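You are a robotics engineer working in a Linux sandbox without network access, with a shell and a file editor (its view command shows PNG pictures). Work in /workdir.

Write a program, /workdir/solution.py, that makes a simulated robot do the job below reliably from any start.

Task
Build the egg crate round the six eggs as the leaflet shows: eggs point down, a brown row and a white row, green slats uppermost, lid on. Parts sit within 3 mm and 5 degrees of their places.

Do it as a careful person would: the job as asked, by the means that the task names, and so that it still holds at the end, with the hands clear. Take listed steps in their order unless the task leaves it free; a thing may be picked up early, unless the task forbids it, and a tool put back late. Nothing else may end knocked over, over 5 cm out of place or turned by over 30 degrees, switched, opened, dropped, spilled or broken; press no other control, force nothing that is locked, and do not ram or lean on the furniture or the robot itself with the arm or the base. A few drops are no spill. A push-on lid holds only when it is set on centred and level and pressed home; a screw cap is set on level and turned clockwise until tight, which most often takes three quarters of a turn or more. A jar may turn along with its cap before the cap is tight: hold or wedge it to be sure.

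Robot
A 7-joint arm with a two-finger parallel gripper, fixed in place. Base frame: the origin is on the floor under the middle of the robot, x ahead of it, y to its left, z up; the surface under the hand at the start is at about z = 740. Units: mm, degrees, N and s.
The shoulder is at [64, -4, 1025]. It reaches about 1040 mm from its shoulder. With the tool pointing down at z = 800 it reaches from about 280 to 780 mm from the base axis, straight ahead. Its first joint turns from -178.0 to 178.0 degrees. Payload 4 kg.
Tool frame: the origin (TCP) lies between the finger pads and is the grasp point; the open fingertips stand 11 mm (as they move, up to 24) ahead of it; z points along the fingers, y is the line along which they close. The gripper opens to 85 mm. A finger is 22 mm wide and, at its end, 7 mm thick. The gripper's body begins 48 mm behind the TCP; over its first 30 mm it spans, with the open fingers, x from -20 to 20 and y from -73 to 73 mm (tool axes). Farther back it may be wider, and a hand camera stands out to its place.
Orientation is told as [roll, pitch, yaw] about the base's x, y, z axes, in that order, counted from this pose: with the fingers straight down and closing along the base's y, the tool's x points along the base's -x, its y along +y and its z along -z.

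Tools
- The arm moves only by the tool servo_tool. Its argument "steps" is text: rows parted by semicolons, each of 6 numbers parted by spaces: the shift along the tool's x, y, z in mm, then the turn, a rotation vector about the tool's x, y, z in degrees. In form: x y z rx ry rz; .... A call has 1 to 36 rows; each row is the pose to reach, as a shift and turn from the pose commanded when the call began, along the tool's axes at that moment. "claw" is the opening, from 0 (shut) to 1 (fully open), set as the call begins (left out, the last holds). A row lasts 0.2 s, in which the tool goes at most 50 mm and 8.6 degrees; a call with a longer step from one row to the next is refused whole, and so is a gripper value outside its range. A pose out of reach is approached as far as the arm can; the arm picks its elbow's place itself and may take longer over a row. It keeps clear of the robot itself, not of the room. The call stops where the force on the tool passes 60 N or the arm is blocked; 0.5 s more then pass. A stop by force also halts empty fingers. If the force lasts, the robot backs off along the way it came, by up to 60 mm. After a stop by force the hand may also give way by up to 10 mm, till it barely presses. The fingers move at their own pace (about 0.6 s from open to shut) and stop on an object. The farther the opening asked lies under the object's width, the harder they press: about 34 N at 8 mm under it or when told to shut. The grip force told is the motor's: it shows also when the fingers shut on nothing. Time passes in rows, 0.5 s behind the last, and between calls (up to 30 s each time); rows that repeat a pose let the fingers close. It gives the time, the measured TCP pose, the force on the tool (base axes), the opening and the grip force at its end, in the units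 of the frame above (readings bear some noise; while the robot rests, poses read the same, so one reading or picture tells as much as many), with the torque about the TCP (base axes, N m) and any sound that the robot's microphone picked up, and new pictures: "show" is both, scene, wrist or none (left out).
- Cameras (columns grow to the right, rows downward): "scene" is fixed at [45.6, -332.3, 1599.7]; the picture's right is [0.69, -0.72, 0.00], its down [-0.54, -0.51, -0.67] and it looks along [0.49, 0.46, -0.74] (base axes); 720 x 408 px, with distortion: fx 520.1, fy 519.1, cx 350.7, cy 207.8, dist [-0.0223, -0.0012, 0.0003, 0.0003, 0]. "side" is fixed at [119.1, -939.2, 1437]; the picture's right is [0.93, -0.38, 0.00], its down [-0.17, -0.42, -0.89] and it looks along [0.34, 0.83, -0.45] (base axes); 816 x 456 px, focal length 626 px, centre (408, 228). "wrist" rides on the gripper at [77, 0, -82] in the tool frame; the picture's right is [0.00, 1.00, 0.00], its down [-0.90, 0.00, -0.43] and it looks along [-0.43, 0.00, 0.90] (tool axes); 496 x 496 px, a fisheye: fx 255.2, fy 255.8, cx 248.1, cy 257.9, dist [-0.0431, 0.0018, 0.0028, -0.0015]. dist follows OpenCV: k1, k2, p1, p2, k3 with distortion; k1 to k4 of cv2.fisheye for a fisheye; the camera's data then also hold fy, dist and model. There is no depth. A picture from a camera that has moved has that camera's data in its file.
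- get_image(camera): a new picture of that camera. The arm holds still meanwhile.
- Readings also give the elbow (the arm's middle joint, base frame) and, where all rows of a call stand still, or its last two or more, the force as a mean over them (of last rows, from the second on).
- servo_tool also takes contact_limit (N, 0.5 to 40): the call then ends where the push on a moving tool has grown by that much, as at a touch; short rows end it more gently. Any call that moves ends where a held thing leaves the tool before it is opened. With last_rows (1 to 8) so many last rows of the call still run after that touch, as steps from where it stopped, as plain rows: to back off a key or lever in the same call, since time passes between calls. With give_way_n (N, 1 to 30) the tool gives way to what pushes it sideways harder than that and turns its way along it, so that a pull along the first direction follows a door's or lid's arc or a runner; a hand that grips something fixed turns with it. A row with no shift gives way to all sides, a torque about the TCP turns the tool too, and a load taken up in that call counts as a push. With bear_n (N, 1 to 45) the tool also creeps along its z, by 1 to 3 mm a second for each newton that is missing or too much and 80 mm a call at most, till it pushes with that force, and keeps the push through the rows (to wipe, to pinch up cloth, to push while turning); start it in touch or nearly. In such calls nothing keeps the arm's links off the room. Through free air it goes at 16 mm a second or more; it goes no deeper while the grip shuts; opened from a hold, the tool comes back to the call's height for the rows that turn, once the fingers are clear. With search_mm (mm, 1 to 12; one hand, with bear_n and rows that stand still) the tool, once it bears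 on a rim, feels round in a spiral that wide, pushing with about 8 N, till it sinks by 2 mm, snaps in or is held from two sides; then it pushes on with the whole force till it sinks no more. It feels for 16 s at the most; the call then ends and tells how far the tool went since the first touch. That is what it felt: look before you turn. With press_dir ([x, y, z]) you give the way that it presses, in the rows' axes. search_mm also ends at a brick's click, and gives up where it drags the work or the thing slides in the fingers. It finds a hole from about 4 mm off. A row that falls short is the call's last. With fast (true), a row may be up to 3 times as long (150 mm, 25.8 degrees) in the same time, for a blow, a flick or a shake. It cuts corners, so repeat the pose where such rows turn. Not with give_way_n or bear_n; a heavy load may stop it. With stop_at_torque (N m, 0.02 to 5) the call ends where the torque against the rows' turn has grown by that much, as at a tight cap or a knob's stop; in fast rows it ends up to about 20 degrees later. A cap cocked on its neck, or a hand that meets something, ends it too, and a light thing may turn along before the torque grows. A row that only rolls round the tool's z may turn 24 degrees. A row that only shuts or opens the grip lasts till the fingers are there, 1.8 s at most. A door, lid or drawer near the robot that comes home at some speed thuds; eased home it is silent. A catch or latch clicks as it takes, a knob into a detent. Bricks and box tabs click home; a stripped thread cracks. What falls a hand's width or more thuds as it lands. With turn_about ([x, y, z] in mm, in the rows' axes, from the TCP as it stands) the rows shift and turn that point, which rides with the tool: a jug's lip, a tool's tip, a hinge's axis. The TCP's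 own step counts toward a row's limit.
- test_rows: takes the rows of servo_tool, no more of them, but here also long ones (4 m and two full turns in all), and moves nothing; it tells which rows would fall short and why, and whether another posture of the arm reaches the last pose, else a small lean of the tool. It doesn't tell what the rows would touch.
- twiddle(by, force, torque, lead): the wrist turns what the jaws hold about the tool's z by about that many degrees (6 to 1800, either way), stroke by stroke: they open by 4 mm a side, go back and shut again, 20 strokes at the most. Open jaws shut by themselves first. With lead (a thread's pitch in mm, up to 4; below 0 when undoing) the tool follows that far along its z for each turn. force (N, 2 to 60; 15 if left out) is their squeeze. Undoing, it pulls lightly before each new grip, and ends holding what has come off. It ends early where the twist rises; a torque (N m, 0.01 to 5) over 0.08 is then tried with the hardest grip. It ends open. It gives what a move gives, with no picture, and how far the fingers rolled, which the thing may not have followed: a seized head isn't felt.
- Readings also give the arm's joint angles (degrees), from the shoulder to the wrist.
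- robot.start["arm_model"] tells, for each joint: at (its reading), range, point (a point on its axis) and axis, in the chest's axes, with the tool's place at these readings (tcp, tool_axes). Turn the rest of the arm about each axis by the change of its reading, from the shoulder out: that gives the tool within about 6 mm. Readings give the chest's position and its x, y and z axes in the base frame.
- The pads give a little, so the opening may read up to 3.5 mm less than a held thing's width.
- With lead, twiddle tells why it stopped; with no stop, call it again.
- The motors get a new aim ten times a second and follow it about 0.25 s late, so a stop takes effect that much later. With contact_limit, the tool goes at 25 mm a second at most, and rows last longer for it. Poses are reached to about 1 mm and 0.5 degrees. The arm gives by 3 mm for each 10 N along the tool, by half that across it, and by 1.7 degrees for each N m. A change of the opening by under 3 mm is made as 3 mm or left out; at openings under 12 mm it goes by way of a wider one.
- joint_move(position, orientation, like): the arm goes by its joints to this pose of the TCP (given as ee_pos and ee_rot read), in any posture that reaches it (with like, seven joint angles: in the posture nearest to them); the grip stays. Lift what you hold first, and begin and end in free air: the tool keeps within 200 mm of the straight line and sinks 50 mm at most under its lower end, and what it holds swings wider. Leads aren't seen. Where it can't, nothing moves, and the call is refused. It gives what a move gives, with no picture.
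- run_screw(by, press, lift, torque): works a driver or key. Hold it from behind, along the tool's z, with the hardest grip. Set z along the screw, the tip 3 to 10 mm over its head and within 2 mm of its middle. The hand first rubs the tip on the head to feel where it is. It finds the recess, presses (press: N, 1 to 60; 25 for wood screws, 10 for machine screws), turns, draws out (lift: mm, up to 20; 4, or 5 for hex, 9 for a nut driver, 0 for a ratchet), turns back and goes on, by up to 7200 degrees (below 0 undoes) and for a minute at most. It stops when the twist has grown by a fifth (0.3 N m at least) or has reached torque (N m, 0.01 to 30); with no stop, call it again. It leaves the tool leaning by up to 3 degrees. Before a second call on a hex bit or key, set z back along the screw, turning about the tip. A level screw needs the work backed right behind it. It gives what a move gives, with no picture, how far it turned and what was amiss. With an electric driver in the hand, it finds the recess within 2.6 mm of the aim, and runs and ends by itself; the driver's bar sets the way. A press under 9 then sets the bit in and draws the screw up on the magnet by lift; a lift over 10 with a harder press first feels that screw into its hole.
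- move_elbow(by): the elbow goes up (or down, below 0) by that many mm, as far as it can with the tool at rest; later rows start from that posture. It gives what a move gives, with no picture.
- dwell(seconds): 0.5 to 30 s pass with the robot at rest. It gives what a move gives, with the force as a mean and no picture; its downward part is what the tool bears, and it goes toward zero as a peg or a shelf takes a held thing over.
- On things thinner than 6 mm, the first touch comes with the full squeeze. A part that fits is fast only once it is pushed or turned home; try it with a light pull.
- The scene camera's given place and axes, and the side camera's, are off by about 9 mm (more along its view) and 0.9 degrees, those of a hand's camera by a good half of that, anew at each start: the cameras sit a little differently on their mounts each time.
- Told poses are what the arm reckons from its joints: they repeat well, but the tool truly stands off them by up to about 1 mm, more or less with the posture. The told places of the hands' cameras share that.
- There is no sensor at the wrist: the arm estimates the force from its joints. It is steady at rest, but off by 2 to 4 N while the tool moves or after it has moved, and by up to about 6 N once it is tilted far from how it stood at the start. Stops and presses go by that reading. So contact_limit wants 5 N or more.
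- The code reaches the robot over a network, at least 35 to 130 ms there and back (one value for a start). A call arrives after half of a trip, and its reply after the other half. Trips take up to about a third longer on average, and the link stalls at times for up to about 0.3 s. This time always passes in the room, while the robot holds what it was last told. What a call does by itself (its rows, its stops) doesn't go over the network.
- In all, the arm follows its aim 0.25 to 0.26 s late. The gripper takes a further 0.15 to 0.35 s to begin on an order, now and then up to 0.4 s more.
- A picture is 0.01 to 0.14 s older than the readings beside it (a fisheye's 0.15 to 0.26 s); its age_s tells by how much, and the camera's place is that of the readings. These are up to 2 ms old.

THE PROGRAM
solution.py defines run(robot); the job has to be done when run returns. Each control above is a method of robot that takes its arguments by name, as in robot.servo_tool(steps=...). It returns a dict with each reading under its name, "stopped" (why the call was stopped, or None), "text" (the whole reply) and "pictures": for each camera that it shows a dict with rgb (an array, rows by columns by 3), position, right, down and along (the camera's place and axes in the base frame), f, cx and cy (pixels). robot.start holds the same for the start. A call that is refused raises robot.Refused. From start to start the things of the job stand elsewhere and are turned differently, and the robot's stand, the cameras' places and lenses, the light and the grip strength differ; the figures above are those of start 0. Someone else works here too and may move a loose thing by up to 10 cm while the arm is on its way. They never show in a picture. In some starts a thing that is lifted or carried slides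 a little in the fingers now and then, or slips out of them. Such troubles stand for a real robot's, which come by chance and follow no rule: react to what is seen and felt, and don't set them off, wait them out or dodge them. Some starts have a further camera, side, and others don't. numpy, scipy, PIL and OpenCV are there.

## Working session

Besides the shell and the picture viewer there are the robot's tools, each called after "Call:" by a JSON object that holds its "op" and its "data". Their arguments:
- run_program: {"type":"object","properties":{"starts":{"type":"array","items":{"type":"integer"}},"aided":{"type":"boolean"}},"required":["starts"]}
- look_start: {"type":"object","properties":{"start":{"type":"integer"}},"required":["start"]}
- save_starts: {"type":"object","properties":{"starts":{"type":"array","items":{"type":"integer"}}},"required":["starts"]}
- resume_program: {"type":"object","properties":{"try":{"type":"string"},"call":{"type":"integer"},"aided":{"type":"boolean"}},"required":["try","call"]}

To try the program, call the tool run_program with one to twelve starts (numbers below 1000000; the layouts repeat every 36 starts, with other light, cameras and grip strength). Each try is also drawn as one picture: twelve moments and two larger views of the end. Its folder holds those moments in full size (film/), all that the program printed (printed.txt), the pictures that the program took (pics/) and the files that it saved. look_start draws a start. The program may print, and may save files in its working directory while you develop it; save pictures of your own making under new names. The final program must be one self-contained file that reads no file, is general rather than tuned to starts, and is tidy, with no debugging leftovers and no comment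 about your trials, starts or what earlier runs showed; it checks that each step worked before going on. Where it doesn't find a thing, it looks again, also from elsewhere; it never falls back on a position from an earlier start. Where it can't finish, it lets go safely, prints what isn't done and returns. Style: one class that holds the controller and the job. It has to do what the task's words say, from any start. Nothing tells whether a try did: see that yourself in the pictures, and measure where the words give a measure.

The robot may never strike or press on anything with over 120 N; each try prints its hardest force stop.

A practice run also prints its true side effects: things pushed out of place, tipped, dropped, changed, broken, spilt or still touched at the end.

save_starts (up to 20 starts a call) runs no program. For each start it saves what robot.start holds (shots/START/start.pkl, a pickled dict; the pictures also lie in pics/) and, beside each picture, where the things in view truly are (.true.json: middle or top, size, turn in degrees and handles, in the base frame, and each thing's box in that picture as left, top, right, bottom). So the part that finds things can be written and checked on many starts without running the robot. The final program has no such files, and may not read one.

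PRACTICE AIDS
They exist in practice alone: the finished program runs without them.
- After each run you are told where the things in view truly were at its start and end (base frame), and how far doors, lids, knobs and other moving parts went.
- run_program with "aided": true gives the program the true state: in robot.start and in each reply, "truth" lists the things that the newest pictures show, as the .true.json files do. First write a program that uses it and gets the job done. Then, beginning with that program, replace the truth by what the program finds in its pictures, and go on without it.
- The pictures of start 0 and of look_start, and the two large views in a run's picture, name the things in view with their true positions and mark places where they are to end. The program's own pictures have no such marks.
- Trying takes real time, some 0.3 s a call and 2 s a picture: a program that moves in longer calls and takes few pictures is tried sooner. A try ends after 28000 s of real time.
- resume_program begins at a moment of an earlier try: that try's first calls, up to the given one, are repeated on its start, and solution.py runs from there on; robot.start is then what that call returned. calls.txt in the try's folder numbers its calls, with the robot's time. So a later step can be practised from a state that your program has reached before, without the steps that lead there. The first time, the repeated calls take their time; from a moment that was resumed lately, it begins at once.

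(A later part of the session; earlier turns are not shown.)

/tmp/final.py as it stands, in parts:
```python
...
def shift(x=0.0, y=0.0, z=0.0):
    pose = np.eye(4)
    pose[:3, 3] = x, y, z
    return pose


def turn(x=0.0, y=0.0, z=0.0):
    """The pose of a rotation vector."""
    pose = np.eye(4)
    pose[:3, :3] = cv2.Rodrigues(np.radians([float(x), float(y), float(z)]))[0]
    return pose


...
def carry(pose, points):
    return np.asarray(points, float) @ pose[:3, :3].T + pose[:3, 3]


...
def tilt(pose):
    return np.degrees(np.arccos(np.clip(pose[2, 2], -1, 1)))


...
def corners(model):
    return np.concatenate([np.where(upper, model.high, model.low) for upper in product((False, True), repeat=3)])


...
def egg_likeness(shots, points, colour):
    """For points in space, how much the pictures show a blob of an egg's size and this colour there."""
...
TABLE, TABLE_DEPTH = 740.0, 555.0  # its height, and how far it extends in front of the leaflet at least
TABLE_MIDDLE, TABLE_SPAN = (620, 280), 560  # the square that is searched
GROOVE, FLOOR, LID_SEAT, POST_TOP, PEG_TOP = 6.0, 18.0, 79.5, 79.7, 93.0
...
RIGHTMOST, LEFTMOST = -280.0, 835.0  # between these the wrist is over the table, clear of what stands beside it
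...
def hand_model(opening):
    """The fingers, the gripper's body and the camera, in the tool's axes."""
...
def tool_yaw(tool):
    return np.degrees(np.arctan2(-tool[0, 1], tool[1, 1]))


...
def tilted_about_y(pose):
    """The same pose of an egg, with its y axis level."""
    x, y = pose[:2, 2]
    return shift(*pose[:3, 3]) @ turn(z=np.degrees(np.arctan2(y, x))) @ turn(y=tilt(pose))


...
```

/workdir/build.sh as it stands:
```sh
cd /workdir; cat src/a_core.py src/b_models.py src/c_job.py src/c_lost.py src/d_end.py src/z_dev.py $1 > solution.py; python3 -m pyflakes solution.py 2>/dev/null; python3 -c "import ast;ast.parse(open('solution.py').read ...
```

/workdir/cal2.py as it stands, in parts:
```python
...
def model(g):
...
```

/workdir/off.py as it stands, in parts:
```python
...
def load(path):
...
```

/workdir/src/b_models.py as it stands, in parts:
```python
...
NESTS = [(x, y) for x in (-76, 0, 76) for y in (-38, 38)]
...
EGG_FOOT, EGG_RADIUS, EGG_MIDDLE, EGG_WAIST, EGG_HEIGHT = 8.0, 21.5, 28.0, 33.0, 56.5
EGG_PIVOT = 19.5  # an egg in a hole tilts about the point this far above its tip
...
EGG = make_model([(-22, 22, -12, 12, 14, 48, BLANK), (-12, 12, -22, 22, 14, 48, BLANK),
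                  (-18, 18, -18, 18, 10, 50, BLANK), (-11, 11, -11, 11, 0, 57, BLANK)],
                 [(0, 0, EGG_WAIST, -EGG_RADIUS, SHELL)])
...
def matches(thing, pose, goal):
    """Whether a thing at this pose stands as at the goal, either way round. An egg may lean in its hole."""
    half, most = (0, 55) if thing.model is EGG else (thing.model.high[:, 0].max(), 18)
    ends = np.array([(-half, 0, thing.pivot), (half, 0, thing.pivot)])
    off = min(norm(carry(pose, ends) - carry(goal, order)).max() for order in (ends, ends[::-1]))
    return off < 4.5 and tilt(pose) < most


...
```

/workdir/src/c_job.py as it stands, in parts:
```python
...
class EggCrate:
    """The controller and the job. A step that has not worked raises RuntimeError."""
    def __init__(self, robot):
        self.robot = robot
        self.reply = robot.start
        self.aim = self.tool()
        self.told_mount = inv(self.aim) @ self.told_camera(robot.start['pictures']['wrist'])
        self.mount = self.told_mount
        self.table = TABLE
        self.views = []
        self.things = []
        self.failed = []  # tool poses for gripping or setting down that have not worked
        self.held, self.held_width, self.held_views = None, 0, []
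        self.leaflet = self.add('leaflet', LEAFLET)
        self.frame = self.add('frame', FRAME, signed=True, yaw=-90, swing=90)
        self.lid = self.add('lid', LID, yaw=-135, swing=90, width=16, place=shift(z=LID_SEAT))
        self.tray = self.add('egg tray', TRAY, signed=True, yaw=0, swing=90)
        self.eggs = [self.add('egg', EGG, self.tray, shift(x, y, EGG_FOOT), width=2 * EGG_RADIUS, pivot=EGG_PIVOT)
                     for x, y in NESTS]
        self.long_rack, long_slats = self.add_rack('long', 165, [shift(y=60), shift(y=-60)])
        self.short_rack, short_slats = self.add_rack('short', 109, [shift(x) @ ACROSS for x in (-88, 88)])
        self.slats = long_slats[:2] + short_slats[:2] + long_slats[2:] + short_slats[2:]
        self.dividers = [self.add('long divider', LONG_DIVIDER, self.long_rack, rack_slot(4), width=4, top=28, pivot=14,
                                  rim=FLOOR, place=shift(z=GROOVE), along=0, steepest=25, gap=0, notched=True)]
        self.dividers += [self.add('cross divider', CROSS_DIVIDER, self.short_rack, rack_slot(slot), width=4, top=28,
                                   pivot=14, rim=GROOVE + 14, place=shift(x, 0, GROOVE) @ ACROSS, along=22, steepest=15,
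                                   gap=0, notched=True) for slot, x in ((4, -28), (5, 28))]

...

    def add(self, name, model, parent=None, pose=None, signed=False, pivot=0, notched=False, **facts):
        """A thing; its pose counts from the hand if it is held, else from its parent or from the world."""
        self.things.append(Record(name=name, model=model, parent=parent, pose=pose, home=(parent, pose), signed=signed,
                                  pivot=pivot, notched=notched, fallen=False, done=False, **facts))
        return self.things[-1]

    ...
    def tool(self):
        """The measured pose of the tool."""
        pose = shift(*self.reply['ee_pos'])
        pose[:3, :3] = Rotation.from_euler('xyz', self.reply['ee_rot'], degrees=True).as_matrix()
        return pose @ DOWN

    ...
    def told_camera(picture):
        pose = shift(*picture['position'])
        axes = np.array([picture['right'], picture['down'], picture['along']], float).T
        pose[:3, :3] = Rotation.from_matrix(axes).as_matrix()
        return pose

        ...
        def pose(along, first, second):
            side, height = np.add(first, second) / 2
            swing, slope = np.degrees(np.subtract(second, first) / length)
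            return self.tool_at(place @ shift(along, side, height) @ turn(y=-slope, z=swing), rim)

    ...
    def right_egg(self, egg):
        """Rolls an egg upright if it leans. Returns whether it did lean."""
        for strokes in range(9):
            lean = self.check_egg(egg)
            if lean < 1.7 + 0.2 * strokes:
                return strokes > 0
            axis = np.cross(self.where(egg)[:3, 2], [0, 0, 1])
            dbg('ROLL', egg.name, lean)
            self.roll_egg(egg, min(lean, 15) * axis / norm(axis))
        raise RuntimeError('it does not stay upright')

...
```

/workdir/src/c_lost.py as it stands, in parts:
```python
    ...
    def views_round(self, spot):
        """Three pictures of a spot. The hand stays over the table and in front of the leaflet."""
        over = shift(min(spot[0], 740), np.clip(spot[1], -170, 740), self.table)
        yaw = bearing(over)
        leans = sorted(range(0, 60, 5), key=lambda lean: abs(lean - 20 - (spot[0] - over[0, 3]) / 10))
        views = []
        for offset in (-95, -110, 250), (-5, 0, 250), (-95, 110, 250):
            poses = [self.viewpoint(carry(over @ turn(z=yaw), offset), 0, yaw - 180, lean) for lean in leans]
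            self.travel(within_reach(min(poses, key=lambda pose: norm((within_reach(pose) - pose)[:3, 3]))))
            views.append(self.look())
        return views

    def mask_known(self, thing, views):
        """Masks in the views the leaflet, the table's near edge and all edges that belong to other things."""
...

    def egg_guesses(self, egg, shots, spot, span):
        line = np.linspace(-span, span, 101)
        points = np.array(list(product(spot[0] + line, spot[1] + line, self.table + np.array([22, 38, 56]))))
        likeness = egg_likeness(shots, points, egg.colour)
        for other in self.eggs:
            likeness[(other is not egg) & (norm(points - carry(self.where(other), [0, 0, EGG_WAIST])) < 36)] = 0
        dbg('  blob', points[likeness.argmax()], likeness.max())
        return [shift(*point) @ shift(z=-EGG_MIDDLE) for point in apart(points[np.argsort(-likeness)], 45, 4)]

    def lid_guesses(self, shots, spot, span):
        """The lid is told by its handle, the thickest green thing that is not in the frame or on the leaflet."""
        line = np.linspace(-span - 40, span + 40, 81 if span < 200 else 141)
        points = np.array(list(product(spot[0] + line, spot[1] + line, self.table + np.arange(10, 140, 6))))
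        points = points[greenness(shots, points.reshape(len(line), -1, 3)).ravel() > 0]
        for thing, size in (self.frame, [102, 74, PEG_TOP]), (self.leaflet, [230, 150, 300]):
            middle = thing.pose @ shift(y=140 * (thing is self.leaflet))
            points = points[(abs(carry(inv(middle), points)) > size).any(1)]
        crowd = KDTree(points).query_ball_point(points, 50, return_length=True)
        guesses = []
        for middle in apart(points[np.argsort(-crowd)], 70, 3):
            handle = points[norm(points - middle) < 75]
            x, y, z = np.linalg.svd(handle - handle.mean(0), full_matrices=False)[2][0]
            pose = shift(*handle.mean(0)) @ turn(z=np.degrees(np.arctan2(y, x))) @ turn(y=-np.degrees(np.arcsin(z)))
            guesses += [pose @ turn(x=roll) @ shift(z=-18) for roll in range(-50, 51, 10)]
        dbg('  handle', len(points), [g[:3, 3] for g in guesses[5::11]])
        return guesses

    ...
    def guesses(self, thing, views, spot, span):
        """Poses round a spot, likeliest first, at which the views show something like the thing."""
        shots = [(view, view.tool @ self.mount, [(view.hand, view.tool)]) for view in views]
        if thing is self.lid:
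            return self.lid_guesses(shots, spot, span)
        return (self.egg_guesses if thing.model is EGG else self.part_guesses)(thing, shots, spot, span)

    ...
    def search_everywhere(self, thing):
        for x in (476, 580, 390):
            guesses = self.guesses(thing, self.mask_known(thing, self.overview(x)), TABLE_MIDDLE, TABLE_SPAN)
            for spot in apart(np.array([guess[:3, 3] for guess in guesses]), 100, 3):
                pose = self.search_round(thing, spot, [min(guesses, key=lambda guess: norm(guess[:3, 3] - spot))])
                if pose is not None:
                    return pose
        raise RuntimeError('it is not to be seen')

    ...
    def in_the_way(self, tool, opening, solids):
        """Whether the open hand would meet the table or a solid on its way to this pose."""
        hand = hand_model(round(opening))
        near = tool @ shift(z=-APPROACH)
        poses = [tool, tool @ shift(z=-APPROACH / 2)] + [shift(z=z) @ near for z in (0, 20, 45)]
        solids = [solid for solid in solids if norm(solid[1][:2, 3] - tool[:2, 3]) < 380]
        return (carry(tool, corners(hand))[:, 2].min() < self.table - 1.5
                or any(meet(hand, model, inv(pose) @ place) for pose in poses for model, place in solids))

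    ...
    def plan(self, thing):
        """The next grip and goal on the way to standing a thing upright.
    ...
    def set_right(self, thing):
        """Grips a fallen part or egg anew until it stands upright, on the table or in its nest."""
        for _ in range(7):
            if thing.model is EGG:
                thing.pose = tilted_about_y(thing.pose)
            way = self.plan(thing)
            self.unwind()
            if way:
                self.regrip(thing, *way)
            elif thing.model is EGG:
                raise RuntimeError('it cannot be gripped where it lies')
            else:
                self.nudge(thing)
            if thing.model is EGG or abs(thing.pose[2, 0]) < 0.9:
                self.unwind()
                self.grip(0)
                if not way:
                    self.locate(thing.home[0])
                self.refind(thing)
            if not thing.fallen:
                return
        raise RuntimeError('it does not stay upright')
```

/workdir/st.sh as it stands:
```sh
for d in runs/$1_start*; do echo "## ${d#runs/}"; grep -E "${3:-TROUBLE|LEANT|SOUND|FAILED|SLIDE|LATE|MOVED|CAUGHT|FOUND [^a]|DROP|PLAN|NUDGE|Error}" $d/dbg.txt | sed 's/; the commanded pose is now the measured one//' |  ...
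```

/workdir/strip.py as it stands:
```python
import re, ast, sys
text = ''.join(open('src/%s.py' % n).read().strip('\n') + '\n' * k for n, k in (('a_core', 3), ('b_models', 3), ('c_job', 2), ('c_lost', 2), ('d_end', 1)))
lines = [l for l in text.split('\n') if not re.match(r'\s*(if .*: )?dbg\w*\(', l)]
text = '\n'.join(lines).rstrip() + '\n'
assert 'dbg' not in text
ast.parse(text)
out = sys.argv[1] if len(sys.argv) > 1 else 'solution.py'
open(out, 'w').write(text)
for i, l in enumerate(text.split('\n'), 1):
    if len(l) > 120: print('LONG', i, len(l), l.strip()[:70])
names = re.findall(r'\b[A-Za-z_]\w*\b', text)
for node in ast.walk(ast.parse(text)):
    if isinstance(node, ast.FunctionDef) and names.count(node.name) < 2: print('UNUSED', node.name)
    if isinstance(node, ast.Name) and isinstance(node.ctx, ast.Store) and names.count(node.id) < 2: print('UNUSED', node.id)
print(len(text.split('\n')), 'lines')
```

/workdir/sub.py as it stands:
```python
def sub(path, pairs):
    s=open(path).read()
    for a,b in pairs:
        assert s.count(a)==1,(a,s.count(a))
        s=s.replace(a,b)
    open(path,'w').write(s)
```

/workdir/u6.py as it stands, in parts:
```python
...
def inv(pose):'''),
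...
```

```bash
cd /workdir && cp -r src src_bak11 && python3 - <<'E'
from sub import sub
sub('src/c_job.py', [
("""        self.eggs = [self.add('egg', EGG, self.tray, shift(x, y, EGG_FOOT), width=2 * EGG_RADIUS, pivot=EGG_PIVOT)
                     for x, y in NESTS]
""", """        self.eggs = [self.add('egg', EGG, self.tray, shift(x, y, EGG_FOOT), width=2 * EGG_RADIUS, pivot=EGG_PIVOT,
                              leeway=28) for x, y in NESTS]
"""),
("""    def add(self, name, model, parent=None, pose=None, signed=False, pivot=0, notched=False, **facts):
        \"\"\"A thing; its pose counts from the hand if it is held, else from its parent or from the world.\"\"\"
        self.things.append(Record(name=name, model=model, parent=parent, pose=pose, home=(parent, pose), signed=signed,
                                  pivot=pivot, notched=notched, fallen=False, done=False, **facts))
""", """    def add(self, name, model, parent=None, pose=None, signed=False, pivot=0, notched=False, leeway=18, **facts):
        \"\"\"A thing; its pose counts from the hand if it is held, else from its parent or from the world.

        If it leans by more than its leeway, it has fallen and has to be gripped anew.
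        \"\"\"
        self.things.append(Record(name=name, model=model, parent=parent, pose=pose, home=(parent, pose), signed=signed,
                                  pivot=pivot, notched=notched, leeway=leeway, fallen=False, done=False, **facts))
"""),
("""                return strokes > 0
            axis""", """                return strokes > 0
            if lean > max(egg.leeway - 4 * strokes, 14):
                egg.fallen, egg.leeway = True, 14
                raise RuntimeError('it leans too far to be rolled upright')
            axis"""),
])
sub('src/b_models.py', [
("""    half, most = (0, 55) if thing.model is EGG else (thing.model.high[:, 0].max(), 18)
""", """    half = 0 if thing.model is EGG else thing.model.high[:, 0].max()
"""),
("tilt(pose) < most", "tilt(pose) < thing.leeway"),
])
sub('src/c_lost.py', [
("""            elif thing.model is EGG:
                raise RuntimeError('it cannot be gripped where it lies')
""", """            elif thing.model is EGG:
                thing.leeway = 55
                raise RuntimeError('it cannot be gripped where it lies')
"""),
])
E
sh build.sh x15.py
```

```text
(no output)
```

Call:
{"op": "run_program", "data": {"starts": [110,144], "aided": true}}

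```text
start 110: the program ran to its end; ended at 1052 s after 562 calls; force stops 0; side effects: none; picture: runs/041_start110/film.png
truly, at the start (base frame, mm): egg crate frame middle [652.0, 232.0, 786.0], turned -98.0 degrees; long slat middle [519.0, 455.0, 763.0], turned -85.0 degrees; short slat middle [540.0, 45.0, 763.0], turned -90.0 degrees; long slat middle [563.0, 459.0, 763.0], turned -85.0 degrees; short slat middle [584.0, 45.0, 763.0], turned -90.0 degrees; long slat middle [606.0, 463.0, 763.0], turned -85.0 degrees; short slat middle [628.0, 45.0, 763.0], turned -90.0 degrees; long slat middle [650.0, 467.0, 763.0], turned -85.0 degrees; short slat middle [672.0, 45.0, 763.0], turned -90.0 degrees; long divider middle [694.0, 471.0, 762.0], turned -85.0 degrees; cross divider middle [716.0, 45.0, 762.0], turned -90.0 degrees; cross divider middle [760.0, 45.0, 762.0], turned -90.0 degrees; brown egg middle [675.0, -69.0, 776.0], turned -108.0 degrees; brown egg middle [748.0, -92.0, 776.0], turned -108.0 degrees; brown egg middle [820.0, -115.0, 776.0], turned -108.0 degrees; white egg middle [652.0, -141.0, 776.0], turned -108.0 degrees
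truly, at the end (base frame, mm): egg crate frame middle [652.0, 232.0, 786.0], turned -97.0 degrees; long slat middle [519.0, 455.0, 763.0], turned -85.0 degrees; short slat middle [540.0, 45.0, 763.0], turned -90.0 degrees; long slat middle [563.0, 459.0, 763.0], turned -85.0 degrees; short slat middle [584.0, 45.0, 763.0], turned -90.0 degrees; long slat middle [606.0, 463.0, 763.0], turned -85.0 degrees; short slat middle [628.0, 45.0, 763.0], turned -90.0 degrees; long slat middle [650.0, 467.0, 763.0], turned -85.0 degrees; short slat middle [672.0, 45.0, 763.0], turned -90.0 degrees; long divider middle [694.0, 471.0, 762.0], turned -85.0 degrees; cross divider middle [716.0, 45.0, 762.0], turned -90.0 degrees; cross divider middle [760.0, 45.0, 762.0], turned -90.0 degrees; brown egg middle [617.0, 181.0, 775.0], turned -142.0 degrees; brown egg middle [632.0, 292.0, 775.0], turned 8.0 degrees; brown egg middle [625.0, 236.0, 775.0], turned -116.0 degrees; white egg middle [687.0, 284.0, 775.0], turned -82.0 degrees
The brown egg: dropped.
The brown egg: dropped.
The brown egg: dropped.
The white egg: dropped.
The white egg: dropped.
Trying again, since it is not where it lay.
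The white egg: dropped.

start 144: the program ran to its end; ended at 1509 s after 856 calls; force stops 0; side effects: none; picture: runs/041_start144/film.png
truly, at the start (base frame, mm): egg crate frame middle [651.0, 237.0, 786.0], turned -87.0 degrees; long slat middle [541.0, 463.0, 763.0], turned -88.0 degrees; short slat middle [548.0, 37.0, 763.0], turned -86.0 degrees; long slat middle [585.0, 464.0, 763.0], turned -88.0 degrees; short slat middle [592.0, 41.0, 763.0], turned -86.0 degrees; long slat middle [629.0, 465.0, 763.0], turned -88.0 degrees; short slat middle [636.0, 44.0, 763.0], turned -86.0 degrees; long slat middle [673.0, 466.0, 763.0], turned -88.0 degrees; short slat middle [680.0, 47.0, 763.0], turned -86.0 degrees; long divider middle [717.0, 467.0, 762.0], turned -88.0 degrees; cross divider middle [724.0, 50.0, 762.0], turned -86.0 degrees; cross divider middle [768.0, 53.0, 762.0], turned -86.0 degrees; brown egg middle [502.0, -155.0, 776.0], turned -61.0 degrees; brown egg middle [568.0, -117.0, 776.0], turned -61.0 degrees; brown egg middle [635.0, -80.0, 776.0], turned -61.0 degrees; white egg middle [540.0, -221.0, 776.0], turned -61.0 degrees
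truly, at the end (base frame, mm): egg crate frame middle [651.0, 237.0, 786.0], turned -87.0 degrees; long slat middle [541.0, 463.0, 763.0], turned -88.0 degrees; short slat middle [548.0, 38.0, 763.0], turned -86.0 degrees; long slat middle [585.0, 464.0, 763.0], turned -88.0 degrees; short slat middle [592.0, 41.0, 763.0], turned -86.0 degrees; long slat middle [629.0, 465.0, 763.0], turned -88.0 degrees; short slat middle [636.0, 44.0, 763.0], turned -86.0 degrees; long slat middle [673.0, 466.0, 763.0], turned -88.0 degrees; short slat middle [680.0, 47.0, 763.0], turned -86.0 degrees; long divider middle [717.0, 467.0, 762.0], turned -88.0 degrees; cross divider middle [724.0, 50.0, 762.0], turned -86.0 degrees; cross divider middle [768.0, 53.0, 762.0], turned -86.0 degrees; brown egg middle [620.0, 291.0, 775.0], turned 78.0 degrees; brown egg middle [626.0, 179.0, 775.0], turned -72.0 degrees; brown egg middle [623.0, 235.0, 775.0], turned -72.0 degrees; white egg middle [790.0, -325.0, 760.0], turned 62.0 degrees
The brown egg: dropped.
The brown egg: dropped.
The brown egg: dropped.
The white egg: dropped.
Trying again, since the arm fell short.
Trying again, since the arm fell short.
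Trying again, since it is not to be seen.
Trying again, since it is not to be seen.
The white egg: dropped.
The white egg: dropped.
```

```bash
cd /workdir; sh st.sh 041 170 'TROUBLE|LEANT|FAILED|FOUND [^a]|DROP|PLAN|^OK|LATE' | head -120
```

```text
## 041_start110
DROP brown egg [ 746. -101.  786.] 107.1
FOUND brown egg drop1 0.95/140 [750. -91. 776.] tilt 12 pitch -4 | err [ 1.1 -0.   1.2] tilt 13 t 129.7
OK brown egg 175.7
DROP brown egg [825. -95. 780.] 191.8
FOUND brown egg drop2 0.87/153 [824. -96. 787.] tilt 1 pitch -1 | err [ 1.  -0.2  1.2] tilt 0 t 215.0
PLAN faces w 43/59 (yaw -159 tilt 30 cam 0.5 strain 0.60) -> (yaw 147 tilt 30 cam 0.5 strain 0.57) [ 821. -115.  748.] up [0. 0. 1.] t 227.9
FOUND brown egg drop3 0.82/123 [ 821. -115.  777.] tilt 2 pitch 2 | err [ 1.1 -0.4  0.8] tilt 1 t 275.0
OK brown egg 301.8
DROP brown egg [669. -77. 803.] 314.2
FOUND brown egg drop4 0.81/130 [705. -35. 774.] tilt 59 pitch -59 | err [ 2.9  2.6 -1.5] tilt 135 t 335.1
PLAN faces w 43/59 (yaw -133 tilt 20 cam 0.3 strain 0.48) -> (yaw 72 tilt 39 cam -0.6 strain 0.59) [676. -69. 748.] up [0. 0. 1.] t 346.8
FOUND brown egg drop5 0.97/158 [677. -73. 778.] tilt 144 pitch -33 | err [ 0.7 -0.  -0.5] tilt 144 t 398.3
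PLAN faces w 43/59 (yaw 96 tilt 10 cam 0.2 strain 0.59) -> (yaw 72 tilt 44 cam -0.7 strain 0.58) [668. -95. 776.] up [-1.  0.  0.] t 411.1
FOUND brown egg drop6 0.92/154 [679. -70. 776.] tilt 88 pitch -88 | err [0.4 0.2 0.7] tilt 85 t 458.5
PLAN faces w 43/59 (yaw -107 tilt 30 cam -0.5 strain 0.79) -> (yaw 102 tilt 58 cam 0.9 strain 0.86) [676. -69. 748.] up [0. 0. 1.] t 469.9
FOUND brown egg drop7 0.90/145 [677. -68. 775.] tilt 3 pitch -1 | err [0.7 0.  0.4] tilt 2 t 523.4
OK brown egg 564.9
DROP white egg [ 650. -153.  803.] 580.5
FOUND white egg drop8 0.81/158 [ 653. -137.  777.] tilt 29 pitch -24 | err [0.9 0.2 0.8] tilt 29 t 601.4
PLAN faces w 44/60 (yaw 124 tilt 10 cam 0.2 strain 0.34) -> (yaw 99 tilt 21 cam -0.3 strain 0.41) [ 654. -140.  748.] up [0. 0. 1.] t 613.7
FOUND white egg drop9 0.86/146 [ 653. -141.  776.] tilt 2 pitch -0 | err [0.4 0.1 0.5] tilt 1 t 656.8
OK white egg 694.9
DROP white egg [ 724. -139.  786.] 708.4
FOUND white egg drop10 0.94/160 [ 724. -140.  787.] tilt 1 pitch 1 | err [ 106.8 -320.6   12. ] tilt 0 t 730.5
PLAN faces w 43/59 (yaw -155 tilt 20 cam 0.3 strain 0.42) -> (yaw -168 tilt 19 cam 0.3 strain 0.42) [ 726. -164.  748.] up [0. 0. 1.] t 743.2
TROUBLE again it is not where it lay
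FOUND white egg drop11 0.89/166 [749. -94. 775.] tilt 80 pitch -75 | err [ 131.7 -274.9   -0.5] tilt 0 t 771.0
PLAN faces w 44/60 (yaw 75 tilt 30 cam -0.5 strain 0.89) -> (yaw 99 tilt 51 cam 0.7 strain 0.92) [ 726. -164.  748.] up [0. 0. 1.] t 783.0
FOUND white egg drop12 0.92/157 [ 725. -163.  776.] tilt 8 pitch 8 | err [ 108.2 -344.1    1.2] tilt 0 t 831.4
OK white egg 874.0
DROP white egg [ 789. -177.  776.] 888.1
FOUND white egg drop13 0.92/143 [ 797. -183.  776.] tilt 32 pitch -32 | err [ 179.9 -363.7    1.1] tilt 0 t 911.7
PLAN faces w 43/59 (yaw 111 tilt 50 cam 0.8 strain 0.70) -> (yaw 162 tilt 18 cam 0.3 strain 0.75) [ 798. -189.  749.] up [0. 0. 1.] t 924.4
FOUND white egg drop14 0.95/134 [ 799. -189.  777.] tilt 11 pitch -2 | err [ 182.4 -370.     1.6] tilt 0 t 973.9
OK white egg 1051.9
## 041_start144
DROP brown egg [ 514. -166.  787.] 104.2
FOUND brown egg drop1 0.88/167 [ 514. -167.  787.] tilt 6 pitch 5 | err [-0.1 -0.6  0.9] tilt 0 t 124.0
PLAN faces w 43/59 (yaw 157 tilt 10 cam -0.2 strain 0.17) -> (yaw 134 tilt 16 cam -0.3 strain 0.18) [ 502. -154.  749.] up [0. 0. 1.] t 136.4
FOUND brown egg drop2 0.84/147 [ 502. -155.  776.] tilt 7 pitch 4 | err [ 0.1 -0.1  0.2] tilt 9 t 177.1
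OK brown egg 280.1
DROP brown egg [636. -63. 775.] 296.9
FOUND brown egg drop3 0.90/158 [634. -84. 775.] tilt 38 pitch -37 | err [ 0.7 -0.5  0.5] tilt 40 t 316.2
PLAN faces w 43/59 (yaw -118 tilt 0 cam 0.0 strain 0.50) -> (yaw -103 tilt 38 cam -0.6 strain 0.47) [635. -79. 749.] up [0. 0. 1.] t 328.5
LATE [ 0.46 -1.39  2.11  0.29  0.05  0.27] time_s: 334.5 | ee_pos: [632.6, -84.9, 811.8] | ee_rot: [-0.3, 0.0, -118.6] | ft_force: [0.7, 0.2, -0.5] | torque: [-0.09, 0.19
FOUND brown egg drop4 0.91/144 [634. -80. 776.] tilt 6 pitch -6 | err [0.3 0.6 1. ] tilt 7 t 375.3
OK brown egg 416.8
DROP brown egg [ 584. -127.  799.] 429.4
FOUND brown egg drop5 0.89/159 [ 584. -127.  786.] tilt 6 pitch -5 | err [-0.7  0.5  0.4] tilt 0 t 448.1
PLAN faces w 43/59 (yaw 121 tilt 0 cam 0.0 strain 0.33) -> (yaw -151 tilt 6 cam 0.1 strain 0.33) [ 568. -116.  749.] up [0. 0. 1.] t 460.2
FOUND brown egg drop6 0.89/146 [ 568. -117.  776.] tilt 5 pitch 4 | err [0.1 0.3 1.3] tilt 9 t 505.0
OK brown egg 549.0
DROP white egg [ 544. -207.  783.] 563.6
FOUND white egg drop7 0.39/25 [ 631. -170.  755.] tilt 107 pitch -73 | err [-158.6  154.6   -5.1] tilt 100 t 583.8
FOUND white egg drop8 0.23/50 [822. 414. 754.] tilt 50 pitch -50 | err [201.9 122.8 -21.2] tilt 0 t 606.5
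FOUND white egg drop9 0.24/29 [817.  96. 783.] tilt 75 pitch 25 | err [191.  -83.3   7.9] tilt 0 t 618.0
FOUND white egg drop10 0.31/25 [826. 326. 758.] tilt 13 pitch -10 | err [206.1  35.3 -16.7] tilt 0 t 626.7
FOUND white egg drop11 0.00/0 [979. 336. 778.] tilt 90 pitch -90 | err [358.6  45.    2.8] tilt 0 t 647.8
FOUND white egg drop12 0.16/43 [821. 325. 767.] tilt 88 pitch -88 | err [200.8  33.8  -8.4] tilt 0 t 658.4
FOUND white egg drop13 0.19/25 [827.  83. 758.] tilt 176 pitch -3 | err [200.8 -95.8 -16.8] tilt 0 t 669.0
LATE short time_s: 691.6 | ee_pos: [174.9, 20.3, 938.1] | ee_rot: [-0.1, 4.6, 150.5] | ft_force: [0.9, 1.3, -0.9] | torque: [-0.24, 0.29, 0.09] | grip_width: 0.0 | grasp_
TROUBLE again the arm fell short
FOUND white egg drop14 0.29/47 [ 633. -172.  762.] tilt 172 pitch -7 | err [-156.5  152.7    2.5] tilt 100 t 707.9
FOUND white egg drop15 0.14/58 [810.  88. 778.] tilt 45 pitch -44 | err [183.7 -90.9   2.9] tilt 0 t 732.4
FOUND white egg drop16 0.18/49 [794. 241. 804.] tilt 97 pitch 83 | err [171.3   6.1  28.8] tilt 0 t 741.1
FOUND white egg drop17 0.20/57 [823. 433. 756.] tilt 43 pitch -43 | err [202.6 141.9 -19.5] tilt 0 t 750.0
FOUND white egg drop18 0.00/0 [979. 336. 778.] tilt 90 pitch -90 | err [358.6  45.    2.8] tilt 0 t 770.8
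FOUND white egg drop19 0.21/46 [821. 326. 762.] tilt 101 pitch -79 | err [200.8  35.2 -12.9] tilt 0 t 781.4
FOUND white egg drop20 0.18/55 [822.  78. 759.] tilt 46 pitch -46 | err [ 196.3 -100.9  -15.5] tilt 0 t 791.8
LATE short time_s: 812.1 | ee_pos: [174.2, 20.0, 937.2] | ee_rot: [0.0, 4.8, 150.6] | ft_force: [0.2, 0.4, -0.3] | torque: [-0.02, 0.03, 0.02] | grip_width: 0.0 | grasp_f
TROUBLE again the arm fell short
FOUND white egg drop21 0.28/53 [ 631. -171.  762.] tilt 8 pitch 7 | err [-158.9  154.3    2.1] tilt 100 t 827.7
FOUND white egg drop22 1.00/1 [832.  84. 764.] tilt 96 pitch -83 | err [206.4 -95.1 -11.5] tilt 0 t 851.9
FOUND white egg drop23 0.25/53 [828. 414. 749.] tilt 77 pitch -51 | err [207.5 123.5 -26.3] tilt 0 t 860.8
FOUND white egg drop24 0.43/12 [831. 322. 761.] tilt 43 pitch -43 | err [210.7  30.9 -14.2] tilt 0 t 871.3
FOUND white egg drop25 0.00/0 [979. 336. 778.] tilt 90 pitch -90 | err [358.6  45.    2.8] tilt 0 t 892.6
FOUND white egg drop26 0.13/48 [823.  82. 764.] tilt 51 pitch -51 | err [197.  -97.4 -10.8] tilt 0 t 903.3
FOUND white egg drop27 0.18/45 [821. 324. 763.] tilt 98 pitch -82 | err [200.7  33.1 -12.4] tilt 0 t 912.7
FOUND white egg drop28 0.00/3 [ 239. -112.  796.] tilt 90 pitch -90 | err [-386.6 -291.    20.8] tilt 0 t 936.2
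TROUBLE again it is not to be seen
FOUND white egg drop29 0.26/38 [ 629. -163.  757.] tilt 25 pitch -24 | err [-161.1  162.3   -3.2] tilt 100 t 956.2
FOUND white egg drop30 0.20/54 [823. 432. 756.] tilt 43 pitch -43 | err [203.  141.3 -19.3] tilt 0 t 979.4
FOUND white egg drop31 0.17/25 [814.  92. 782.] tilt 93 pitch -86 | err [187.5 -87.3   6.5] tilt 0 t 991.1
FOUND white egg drop32 0.35/14 [827. 322. 761.] tilt 174 pitch -2 | err [206.7  30.8 -13.8] tilt 0 t 999.9
FOUND white egg drop33 0.00/0 [979. 336. 778.] tilt 90 pitch -90 | err [358.6  45.    2.8] tilt 0 t 1021.5
FOUND white egg drop34 0.22/26 [825. 322. 760.] tilt 45 pitch -45 | err [204.9  31.  -14.7] tilt 0 t 1032.2
FOUND white egg drop35 0.23/26 [828.  87. 758.] tilt 177 pitch -2 | err [202.  -92.4 -17.4] tilt 0 t 1042.2
FOUND white egg drop36 0.00/6 [ 239. -123.  796.] tilt 75 pitch -49 | err [-386.6 -302.    21. ] tilt 0 t 1071.5
TROUBLE again it is not to be seen
FOUND white egg drop37 0.17/143 [ 526. -214.  805.] tilt 133 pitch -42 | err [-264.   111.2   45.5] tilt 100 t 1091.3
FOUND white egg drop38 0.19/26 [814.  95. 783.] tilt 82 pitch 37 | err [188.  -83.5   8.4] tilt 0 t 1115.1
FOUND white egg drop39 0.20/47 [820. 327. 764.] tilt 96 pitch -84 | err [200.4  35.7 -10.5] tilt 0 t 1123.5
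FOUND white egg drop40 0.11/39 [807. 442. 797.] tilt 147 pitch 33 | err [187.4 150.9  21.8] tilt 0 t 1132.1
FOUND white egg drop41 0.00/0 [979. 336. 778.] tilt 90 pitch -90 | err [358.6  45.    2.8] tilt 0 t 1152.6
FOUND white egg drop42 0.18/55 [823.  81. 758.] tilt 45 pitch -45 | err [197.  -97.6 -16.8] tilt 0 t 1163.2
FOUND white egg drop43 0.16/38 [825. 328. 765.] tilt 48 pitch -48 | err [204.9  36.6  -9.9] tilt 0 t 1172.5
FOUND white egg drop44 0.00/3 [ 239. -123.  796.] tilt 90 pitch -90 | err [-386.6 -302.2   20.8] tilt 0 t 1195.4
FAILED it is not to be seen
DROP white egg [ 606. -196.  798.] 1213.5
FOUND white egg drop45 0.17/157 [ 593. -186.  831.] tilt 83 pitch 80 | err [-196.5  138.9   71.1] tilt 100 t 1233.5
FOUND white egg drop46 0.82/174 [447.  33. 763.] tilt 107 pitch -71 | err [-179.4 -145.6  -12. ] tilt 0 t 1258.9
PLAN faces w 44/60 (yaw 75 tilt 50 cam -0.8 strain 0.65) -> (yaw 114 tilt 59 cam 0.8 strain 0.87) [ 605. -181.  748.] up [0. 0. 1.] t 1267.7
FOUND white egg drop47 0.89/148 [ 605. -181.  777.] tilt 7 pitch 7 | err [-185.1  144.3   16.7] tilt 100 t 1318.1
OK white egg 1360.0
DROP white egg [ 678. -132.  785.] 1373.3
FOUND white egg drop48 0.83/151 [ 674. -139.  779.] tilt 56 pitch -39 | err [-115.7  186.    18.6] tilt 100 t 1393.2
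PLAN faces w 44/60 (yaw -118 tilt 10 cam -0.2 strain 0.68) -> (yaw 97 tilt 46 cam 0.7 strain 0.68) [ 672. -145.  748.] up [0. 0. 1.] t 1404.8
FOUND white egg drop49 0.92/143 [ 672. -145.  777.] tilt 4 pitch -2 | err [-118.   179.8   17.3] tilt 100 t 1456.1
OK white egg 1509.1
```

```bash
cd /workdir && cat e34.py | head -60; cat off.py | head -40; ls runs/041_start144 | grep -v -E '^(fit|view|drop)' ; ls runs/041_start144/pics | head -4; ls runs/041_start144/pics | wc -l; grep -n -A12 "FOUND white egg drop7" runs/041_start144/dbg.txt | cut -c1-140
```

```text
from off import *
from multiprocessing import Pool
def job(path):
    j,th,views,tr=load(path)
    if th.model is EGG or th is j.lid: return
    j.mask_known(th,views)
    last=j.where(th); home=th.home[0].pose@th.home[1]
    t=[t for t in tr if t['name']==th.name.replace(' plain','').replace(' green','')]
    c=carry(home,[0,0,th.pivot]); t=min(t,key=lambda t:norm(c-t['centre'])) if t else None
    if t is None or norm(c-t['centre'])>12: return
    found=j.fit_fallen(th,views,[last,home])
    out=[j.measure(th,views,L,home,tone=T) for L in (IN_SLOT,(2,0.7,0.1,3,0.1,0.4)) for T in (FAINT,ANY)]
    print(path[5:-4],th.name,'true off',((t['centre']-c)@home[:3,:3]).round(1),t['tilt'],'| found %.2f tilt %.0f'%(found.share,tilt(found.pose)),' '.join('%.2f/%d'%(o.share,o.count) for o in out),out[2].change.round(1),flush=True)
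if __name__=='__main__':
    P=sorted(sum([glob.glob('runs/'+a) for a in sys.argv[1:]],[]))
    with Pool(2) as p: p.map(job,P,1)
import os; os.environ['OMP_NUM_THREADS']='1'
import sys,pickle,glob,time,types
from mont import mont
S=types.ModuleType('S'); src=''.join(open('/workdir/src/'+f).read() for f in ('a_core.py','b_models.py','c_job.py','c_lost.py','d_end.py'))
S.dbg=lambda *a,**k: VERB and print(*a); VERB=False
for n in 'dbg_fit dbg_view dbg_call dbg_truth dbg_drop dbg_found dbg_plan'.split(): setattr(S,n,lambda *a,**k:None)
exec(src,S.__dict__); globals().update({k:v for k,v in vars(S).items() if not k.startswith('__')})
np.set_printoptions(suppress=True,linewidth=170,precision=1)
def load(path):
    st,m=pickle.load(open(path,'rb'))
    j=EggCrate.__new__(EggCrate); vars(j).update(st); j.reply=None; j.failed=[]
    for t in j.things:
        if 'egg' in t.name and 'tray' not in t.name: t.model=EGG
        t.notched="divider" in t.name
        if 'rack' in t.name: t.model=rack_model(165,5) if 'long' in t.name else rack_model(109,6)
    for v in m['views']: v.image=cv2.GaussianBlur(v.rgb.astype(np.float32),(0,0),0.6); v.mask=np.ones((496,496),np.uint8)
    th=j.things[m['index']]
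    if not hasattr(j,'leaflet'):
        import json; shots=[]
        for f in sorted(glob.glob(os.path.dirname(path)+'/pics/*wrist.png'))[1:4]:
            c=json.load(open(f[:-3]+'json')); rgb=cv2.imread(f)[...,::-1]
            v=Record(image=cv2.GaussianBlur(rgb.astype(np.float32),(0,0),0.6),mask=np.ones((496,496),np.uint8),dist=np.array(c['dist']),focal=np.array([c['f'],c['fy']]),centre=np.array([c['cx'],c['cy']]))
            shots.append((v,EggCrate.told_camera(c)@inv(j.told_mount)@j.mount,[]))
        j.leaflet=j.add('leaflet',LEAFLET); j.leaflet.pose=search(shots,[LEAFLET],shift(810,260,j.table)@ACROSS,200,12,2.0)[0].pose
    return j,j.things[m['index']],m['views'],m['truth']
def draw(j,th,v,pose,size=130,scale=2):
    im=cv2.resize(np.ascontiguousarray(v.rgb[...,::-1]),None,fx=scale,fy=scale,interpolation=cv2.INTER_CUBIC)
    T=inv(v.tool@j.mount)@pose
    m=egg_outline(inv(T)[:3,3]) if th.model is EGG else th.model
    v2=Record(**{**vars(v),'mask':np.ones((496,496),np.uint8)})
    t=edge_tracks(v2,m,T,[],1)
    for p in t.pixels[::2]: cv2.circle(im,tuple(np.rint(((p+0.5)*scale-0.5)*16).astype(int).tolist()),16,(255,60,0),-1,cv2.LINE_AA,4)
    c=project(v,carry(T,[0,0,15]))*scale
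    return cv2.getRectSubPix(im,(2*size*scale,2*size*scale),(float(c[0]),float(c[1])))
calls.txt
dbg.txt
film
film.png
pics
printed.txt
solution.py
000_scene.json
000_scene.png
000_side.json
000_side.png
594
994:FOUND white egg drop7 0.39/25 [ 631. -170.  755.] tilt 107 pitch -73 | err [-158.6  154.6   -5.1] tilt 100 t 583.8
995-move [ 476.   -100.01  996.73] 180 err [ 0.59  0.59  1.   -0.08 -0.05 -0.03] st 418 t 591.7
996-move [476.   230.   996.82] 180 err [-0.07 -0.2  -0.11 -0.04 -0.04 -0.12] st 467 t 595.0
997-move [476.06 560.03 996.75] 180 err [-0.76  0.03 -1.29  0.1   0.07  0.09] st 692 t 598.2
998-  blob [821.6  425.6  761.77] 0.3
999-move [692.17 263.71 890.16] -148 err [ 0.37  0.37  0.16  0.27 -0.1   0.22] st 549 t 602.8
1000-move [710.13 404.66 890.23] -148 err [ 0.27 -0.3  -0.16  0.13 -0.19  0.19] st 626 t 604.6
1001-move [575.45 450.21 890.24] -148 err [-0.41 -0.07 -1.45 -0.04  0.24 -0.  ] st 549 t 606.5
1002-  fit 96 view 85 white egg [ 0.17 -1.23 -0.6   1.59  2.36  0.  ] share 0.10/28
1003-  fit 96 view 85 white egg [ 4.15 -2.93 -1.63 -1.53 -2.85 -0.  ] share 0.17/54
1004-  fit 96 view 85 white egg [ 0.93  0.45 -5.18  3.85  0.01 -0.  ] share 0.17/52
1005-  fit 96 view 85 white egg [-1.04 -1.13 -0.08  2.76 -2.67  0.  ] share 0.08/19
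1006-  fit 96 view 85 white egg [ 1.44 -0.26 -0.8   0.9   2.93  0.  ] share 0.07/39
```

```bash
cd /workdir && python3 - <<'E'
from sub import sub
sub('src/c_lost.py', [
("""        over = shift(min(spot[0], 740), np.clip(spot[1], -170, 740), self.table)
""", """        over = shift(*np.clip(spot[:2], (340, -170), (740, 740)), self.table)
"""),
("""    def egg_guesses(self, egg, shots, spot, span):
        line = np.linspace(-span, span, 101)
        points = np.array(list(product(spot[0] + line, spot[1] + line, self.table + np.array([22, 38, 56]))))
        likeness = egg_likeness(shots, points, egg.colour)
""", """    def over_table(self, points):
        \"\"\"Which points lie over the table, and neither in nor behind the leaflet.\"\"\"
        along, behind, _ = carry(inv(self.leaflet.pose), points).T
        return (behind > -TABLE_DEPTH) & ((behind < -10) | (abs(along) > 230))

    def egg_guesses(self, egg, shots, spot, span):
        line = np.linspace(-span, span, 101)
        points = np.array(list(product(spot[0] + line, spot[1] + line, self.table + np.array([22, 38, 56]))))
        likeness = egg_likeness(shots, points, egg.colour) * self.over_table(points)
"""),
("""        for thing, size in (self.frame, [102, 74, PEG_TOP]), (self.leaflet, [230, 150, 300]):
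            middle = thing.pose @ shift(y=140 * (thing is self.leaflet))
            points = points[(abs(carry(inv(middle), points)) > size).any(1)]
""", """        points = points[self.over_table(points) & (abs(carry(inv(self.frame.pose), points)) > [102, 74, PEG_TOP]).any(1)]
"""),
("TABLE_MIDDLE, TABLE_SPAN)\n", "TABLE_MIDDLE, TABLE_SPAN + 50)\n"),
])
E
cat > e38.py <<'E'
from off import *
import json
j,th,views,tr=load('runs/041_start144/drop7.pkl')
fs=sorted(glob.glob('runs/041_start144/pics/*wrist.png'))
cs=[json.load(open(f[:-3]+'json')) for f in fs]
def mk(i):
    c=cs[i]; rgb=cv2.imread(fs[i])[...,::-1]
    return Record(n=i,rgb=rgb,image=cv2.GaussianBlur(rgb.astype(np.float32),(0,0),0.6),mask=np.ones((496,496),np.uint8),dist=np.array(c['dist']),focal=np.array([c['f'],c['fy']]),centre=np.array([c['cx'],c['cy']]),tool=EggCrate.told_camera(c)@inv(j.told_mount),hand=hand_model(0))
V=[mk(i) for i in range(75,125)]
idx=[k for k,v in enumerate(V) if abs(v.tool[2,3]-997)<3]
print([(V[k].n,V[k].tool[:2,3].round()) for k in idx])
for a in range(0,len(idx)-2,3):
    vs=j.mask_known(th,[V[k] for k in idx[a:a+3]])
    t=time.time(); g=j.guesses(th,vs,TABLE_MIDDLE,TABLE_SPAN+50); print([p[:3,3].round() for p in g],time.time()-t)
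v=min([V[k] for k in idx[:3]],key=lambda v:v.tool[1,3]); cv2.imwrite('v/m.png',cv2.resize(v.rgb[...,::-1],None,fx=1.5,fy=1.5))
E
python3 e38.py; python3 strip.py v/s.py
```

```text
[(82, array([ 478., -100.])), (83, array([477., 231.])), (84, array([476., 561.])), (94, array([567., 543.])), (95, array([581., 231.])), (96, array([ 581., -100.])), (106, array([ 391., -100.])), (107, array([391., 231.])), (108, array([390., 560.])), (114, array([477., -99.])), (115, array([477., 231.])), (116, array([477., 560.]))]
[array([ 766., -306.,  768.]), array([ 791., -330.,  734.]), array([413., 878., 750.]), array([ 278., -330.,  750.])] 0.41909170150756836
[array([ 791., -330.,  734.]), array([ 766., -306.,  768.]), array([437., 878., 750.]), array([644., 524., 768.])] 0.36331915855407715
[array([ 705., -147.,  734.]), array([400., 878., 750.]), array([291., 878., 750.]), array([339., 878., 750.])] 0.3520243167877197
[array([ 779., -318.,  750.]), array([ 278., -330.,  750.]), array([803., 475., 768.]), array([413., 878., 750.])] 0.3815028667449951
LONG 1504 121 points = points[self.over_table(points) & (abs(carry(inv(self.frame.po
UNUSED __init__
1833 lines
```

View /workdir/v/m.png

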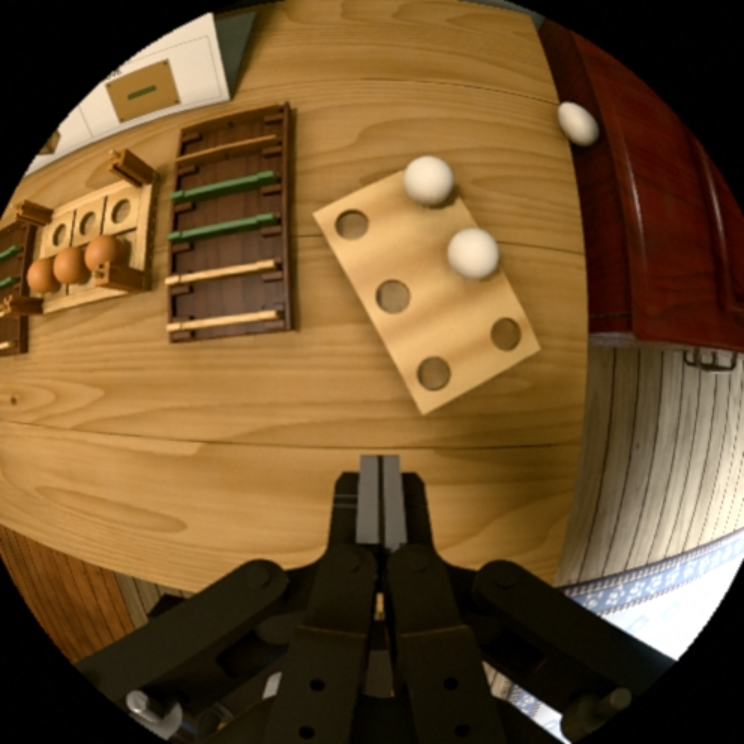

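```bash
cd /workdir && python3 - <<'E'
from sub import sub
sub('src/c_lost.py', [
("""        points = points[self.over_table(points) & (abs(carry(inv(self.frame.pose), points)) > [102, 74, PEG_TOP]).any(1)]
""", """        in_frame = (abs(carry(inv(self.frame.pose), points)) < [102, 74, PEG_TOP]).all(1)
        points = points[self.over_table(points) & ~in_frame]
"""),
("""        \"\"\"Whether the open hand would meet the table or a solid on its way to this pose.\"\"\"
        hand = hand_model(round(opening))
""", """        \"\"\"Whether the open hand would meet the table, what stands beside it or a solid on its way to this pose.\"\"\"
        hand = hand_model(round(opening))
        _, sides, heights = carry(tool, corners(hand)).T
"""),
("""        return (carry(tool, corners(hand))[:, 2].min() < self.table - 1.5
""", """        return (heights.min() < self.table - 1.5 or sides.min() < RIGHTMOST - 65 or sides.max() > LEFTMOST + 65
"""),
])
E
python3 strip.py v/s.py; cat e37.py | head -30; python3 - <<'E'
from off import *
j,th,views,tr=load('runs/041_start144/drop7.pkl')
for yaw in (0,62,120,200,290):
    th.parent=None; th.pose=tilted_about_y(shift(790,-325,j.table+21.5)@turn(z=yaw)@turn(y=100)@shift(z=-31))
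    t=time.time(); w=j.plan(th)
    if w:
        a=th.pose@w[0].tool; print(yaw,round(tool_yaw(a)),a[:3,2].round(2),w[1][2,2].round(1),time.time()-t)
    else: print(yaw,None,time.time()-t)
E
sh build.sh
```

```text
UNUSED __init__
1835 lines
from off import *
import off, re
from multiprocessing import Pool
def job(a):
    path,line=a
    try: j,th,views,tr=load(path)
    except Exception as e: return
    if th.model is not EGG: return
    if not hasattr(th,'colour'): return
    j.mask_known(th,views)
    m=re.search(r'\[(.*?)\]',line); c=np.array(m[1].split(),float)
    f=j.fit_fallen(th,views,[shift(*c)@shift(z=-28)])
    if f.share<0.5 or matches(th,f.pose,j.tray.pose@th.home[1]) or matches(th,f.pose,j.frame.pose@th.place): return
    th.parent=None; th.pose=tilted_about_y(f.pose); out=''
    for lim in (-900,-280):
        S.RIGHTMOST=lim
        w=j.plan(th)
        d = lambda p: '(y%.0f t%.0f s%.2f w%.0f)' % (tool_yaw(p), np.degrees(np.arccos(-p[2, 2])), strain(p), to_wrist(p)[1])
        out+=' | none' if w is None else ' | %s>%s up%.0f'%(d(th.pose@w[0].tool),d(w[1]@w[0].tool),w[1][2,2])
    print(path[5:-4].replace('_start','/'),c,'t%.0f'%tilt(f.pose),out,flush=True)
if __name__=='__main__':
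    P=[]
    for f in sorted(glob.glob('runs/0[23]*/dbg.txt')):
        L=[l for l in open(f) if re.match(r'FOUND \w+ egg drop',l)]
        seen=[]
        for l in L:
            c=np.array(re.search(r'\[(.*?)\]',l)[1].split(),float)
            if any(norm(c-s)<15 for s in seen): continue
            seen.append(c); P.append((os.path.dirname(f)+'/'+l.split()[3]+'.pkl',l))
    print(len(P))
0 -75 [ 0.2 -0.6 -0.8] 0.0 0.9201176166534424
62 None 0.4228525161743164
120 105 [ 0.2 -0.7 -0.6] 1.0 0.12792611122131348
200 None 0.5476200580596924
290 None 0.47089219093322754
```

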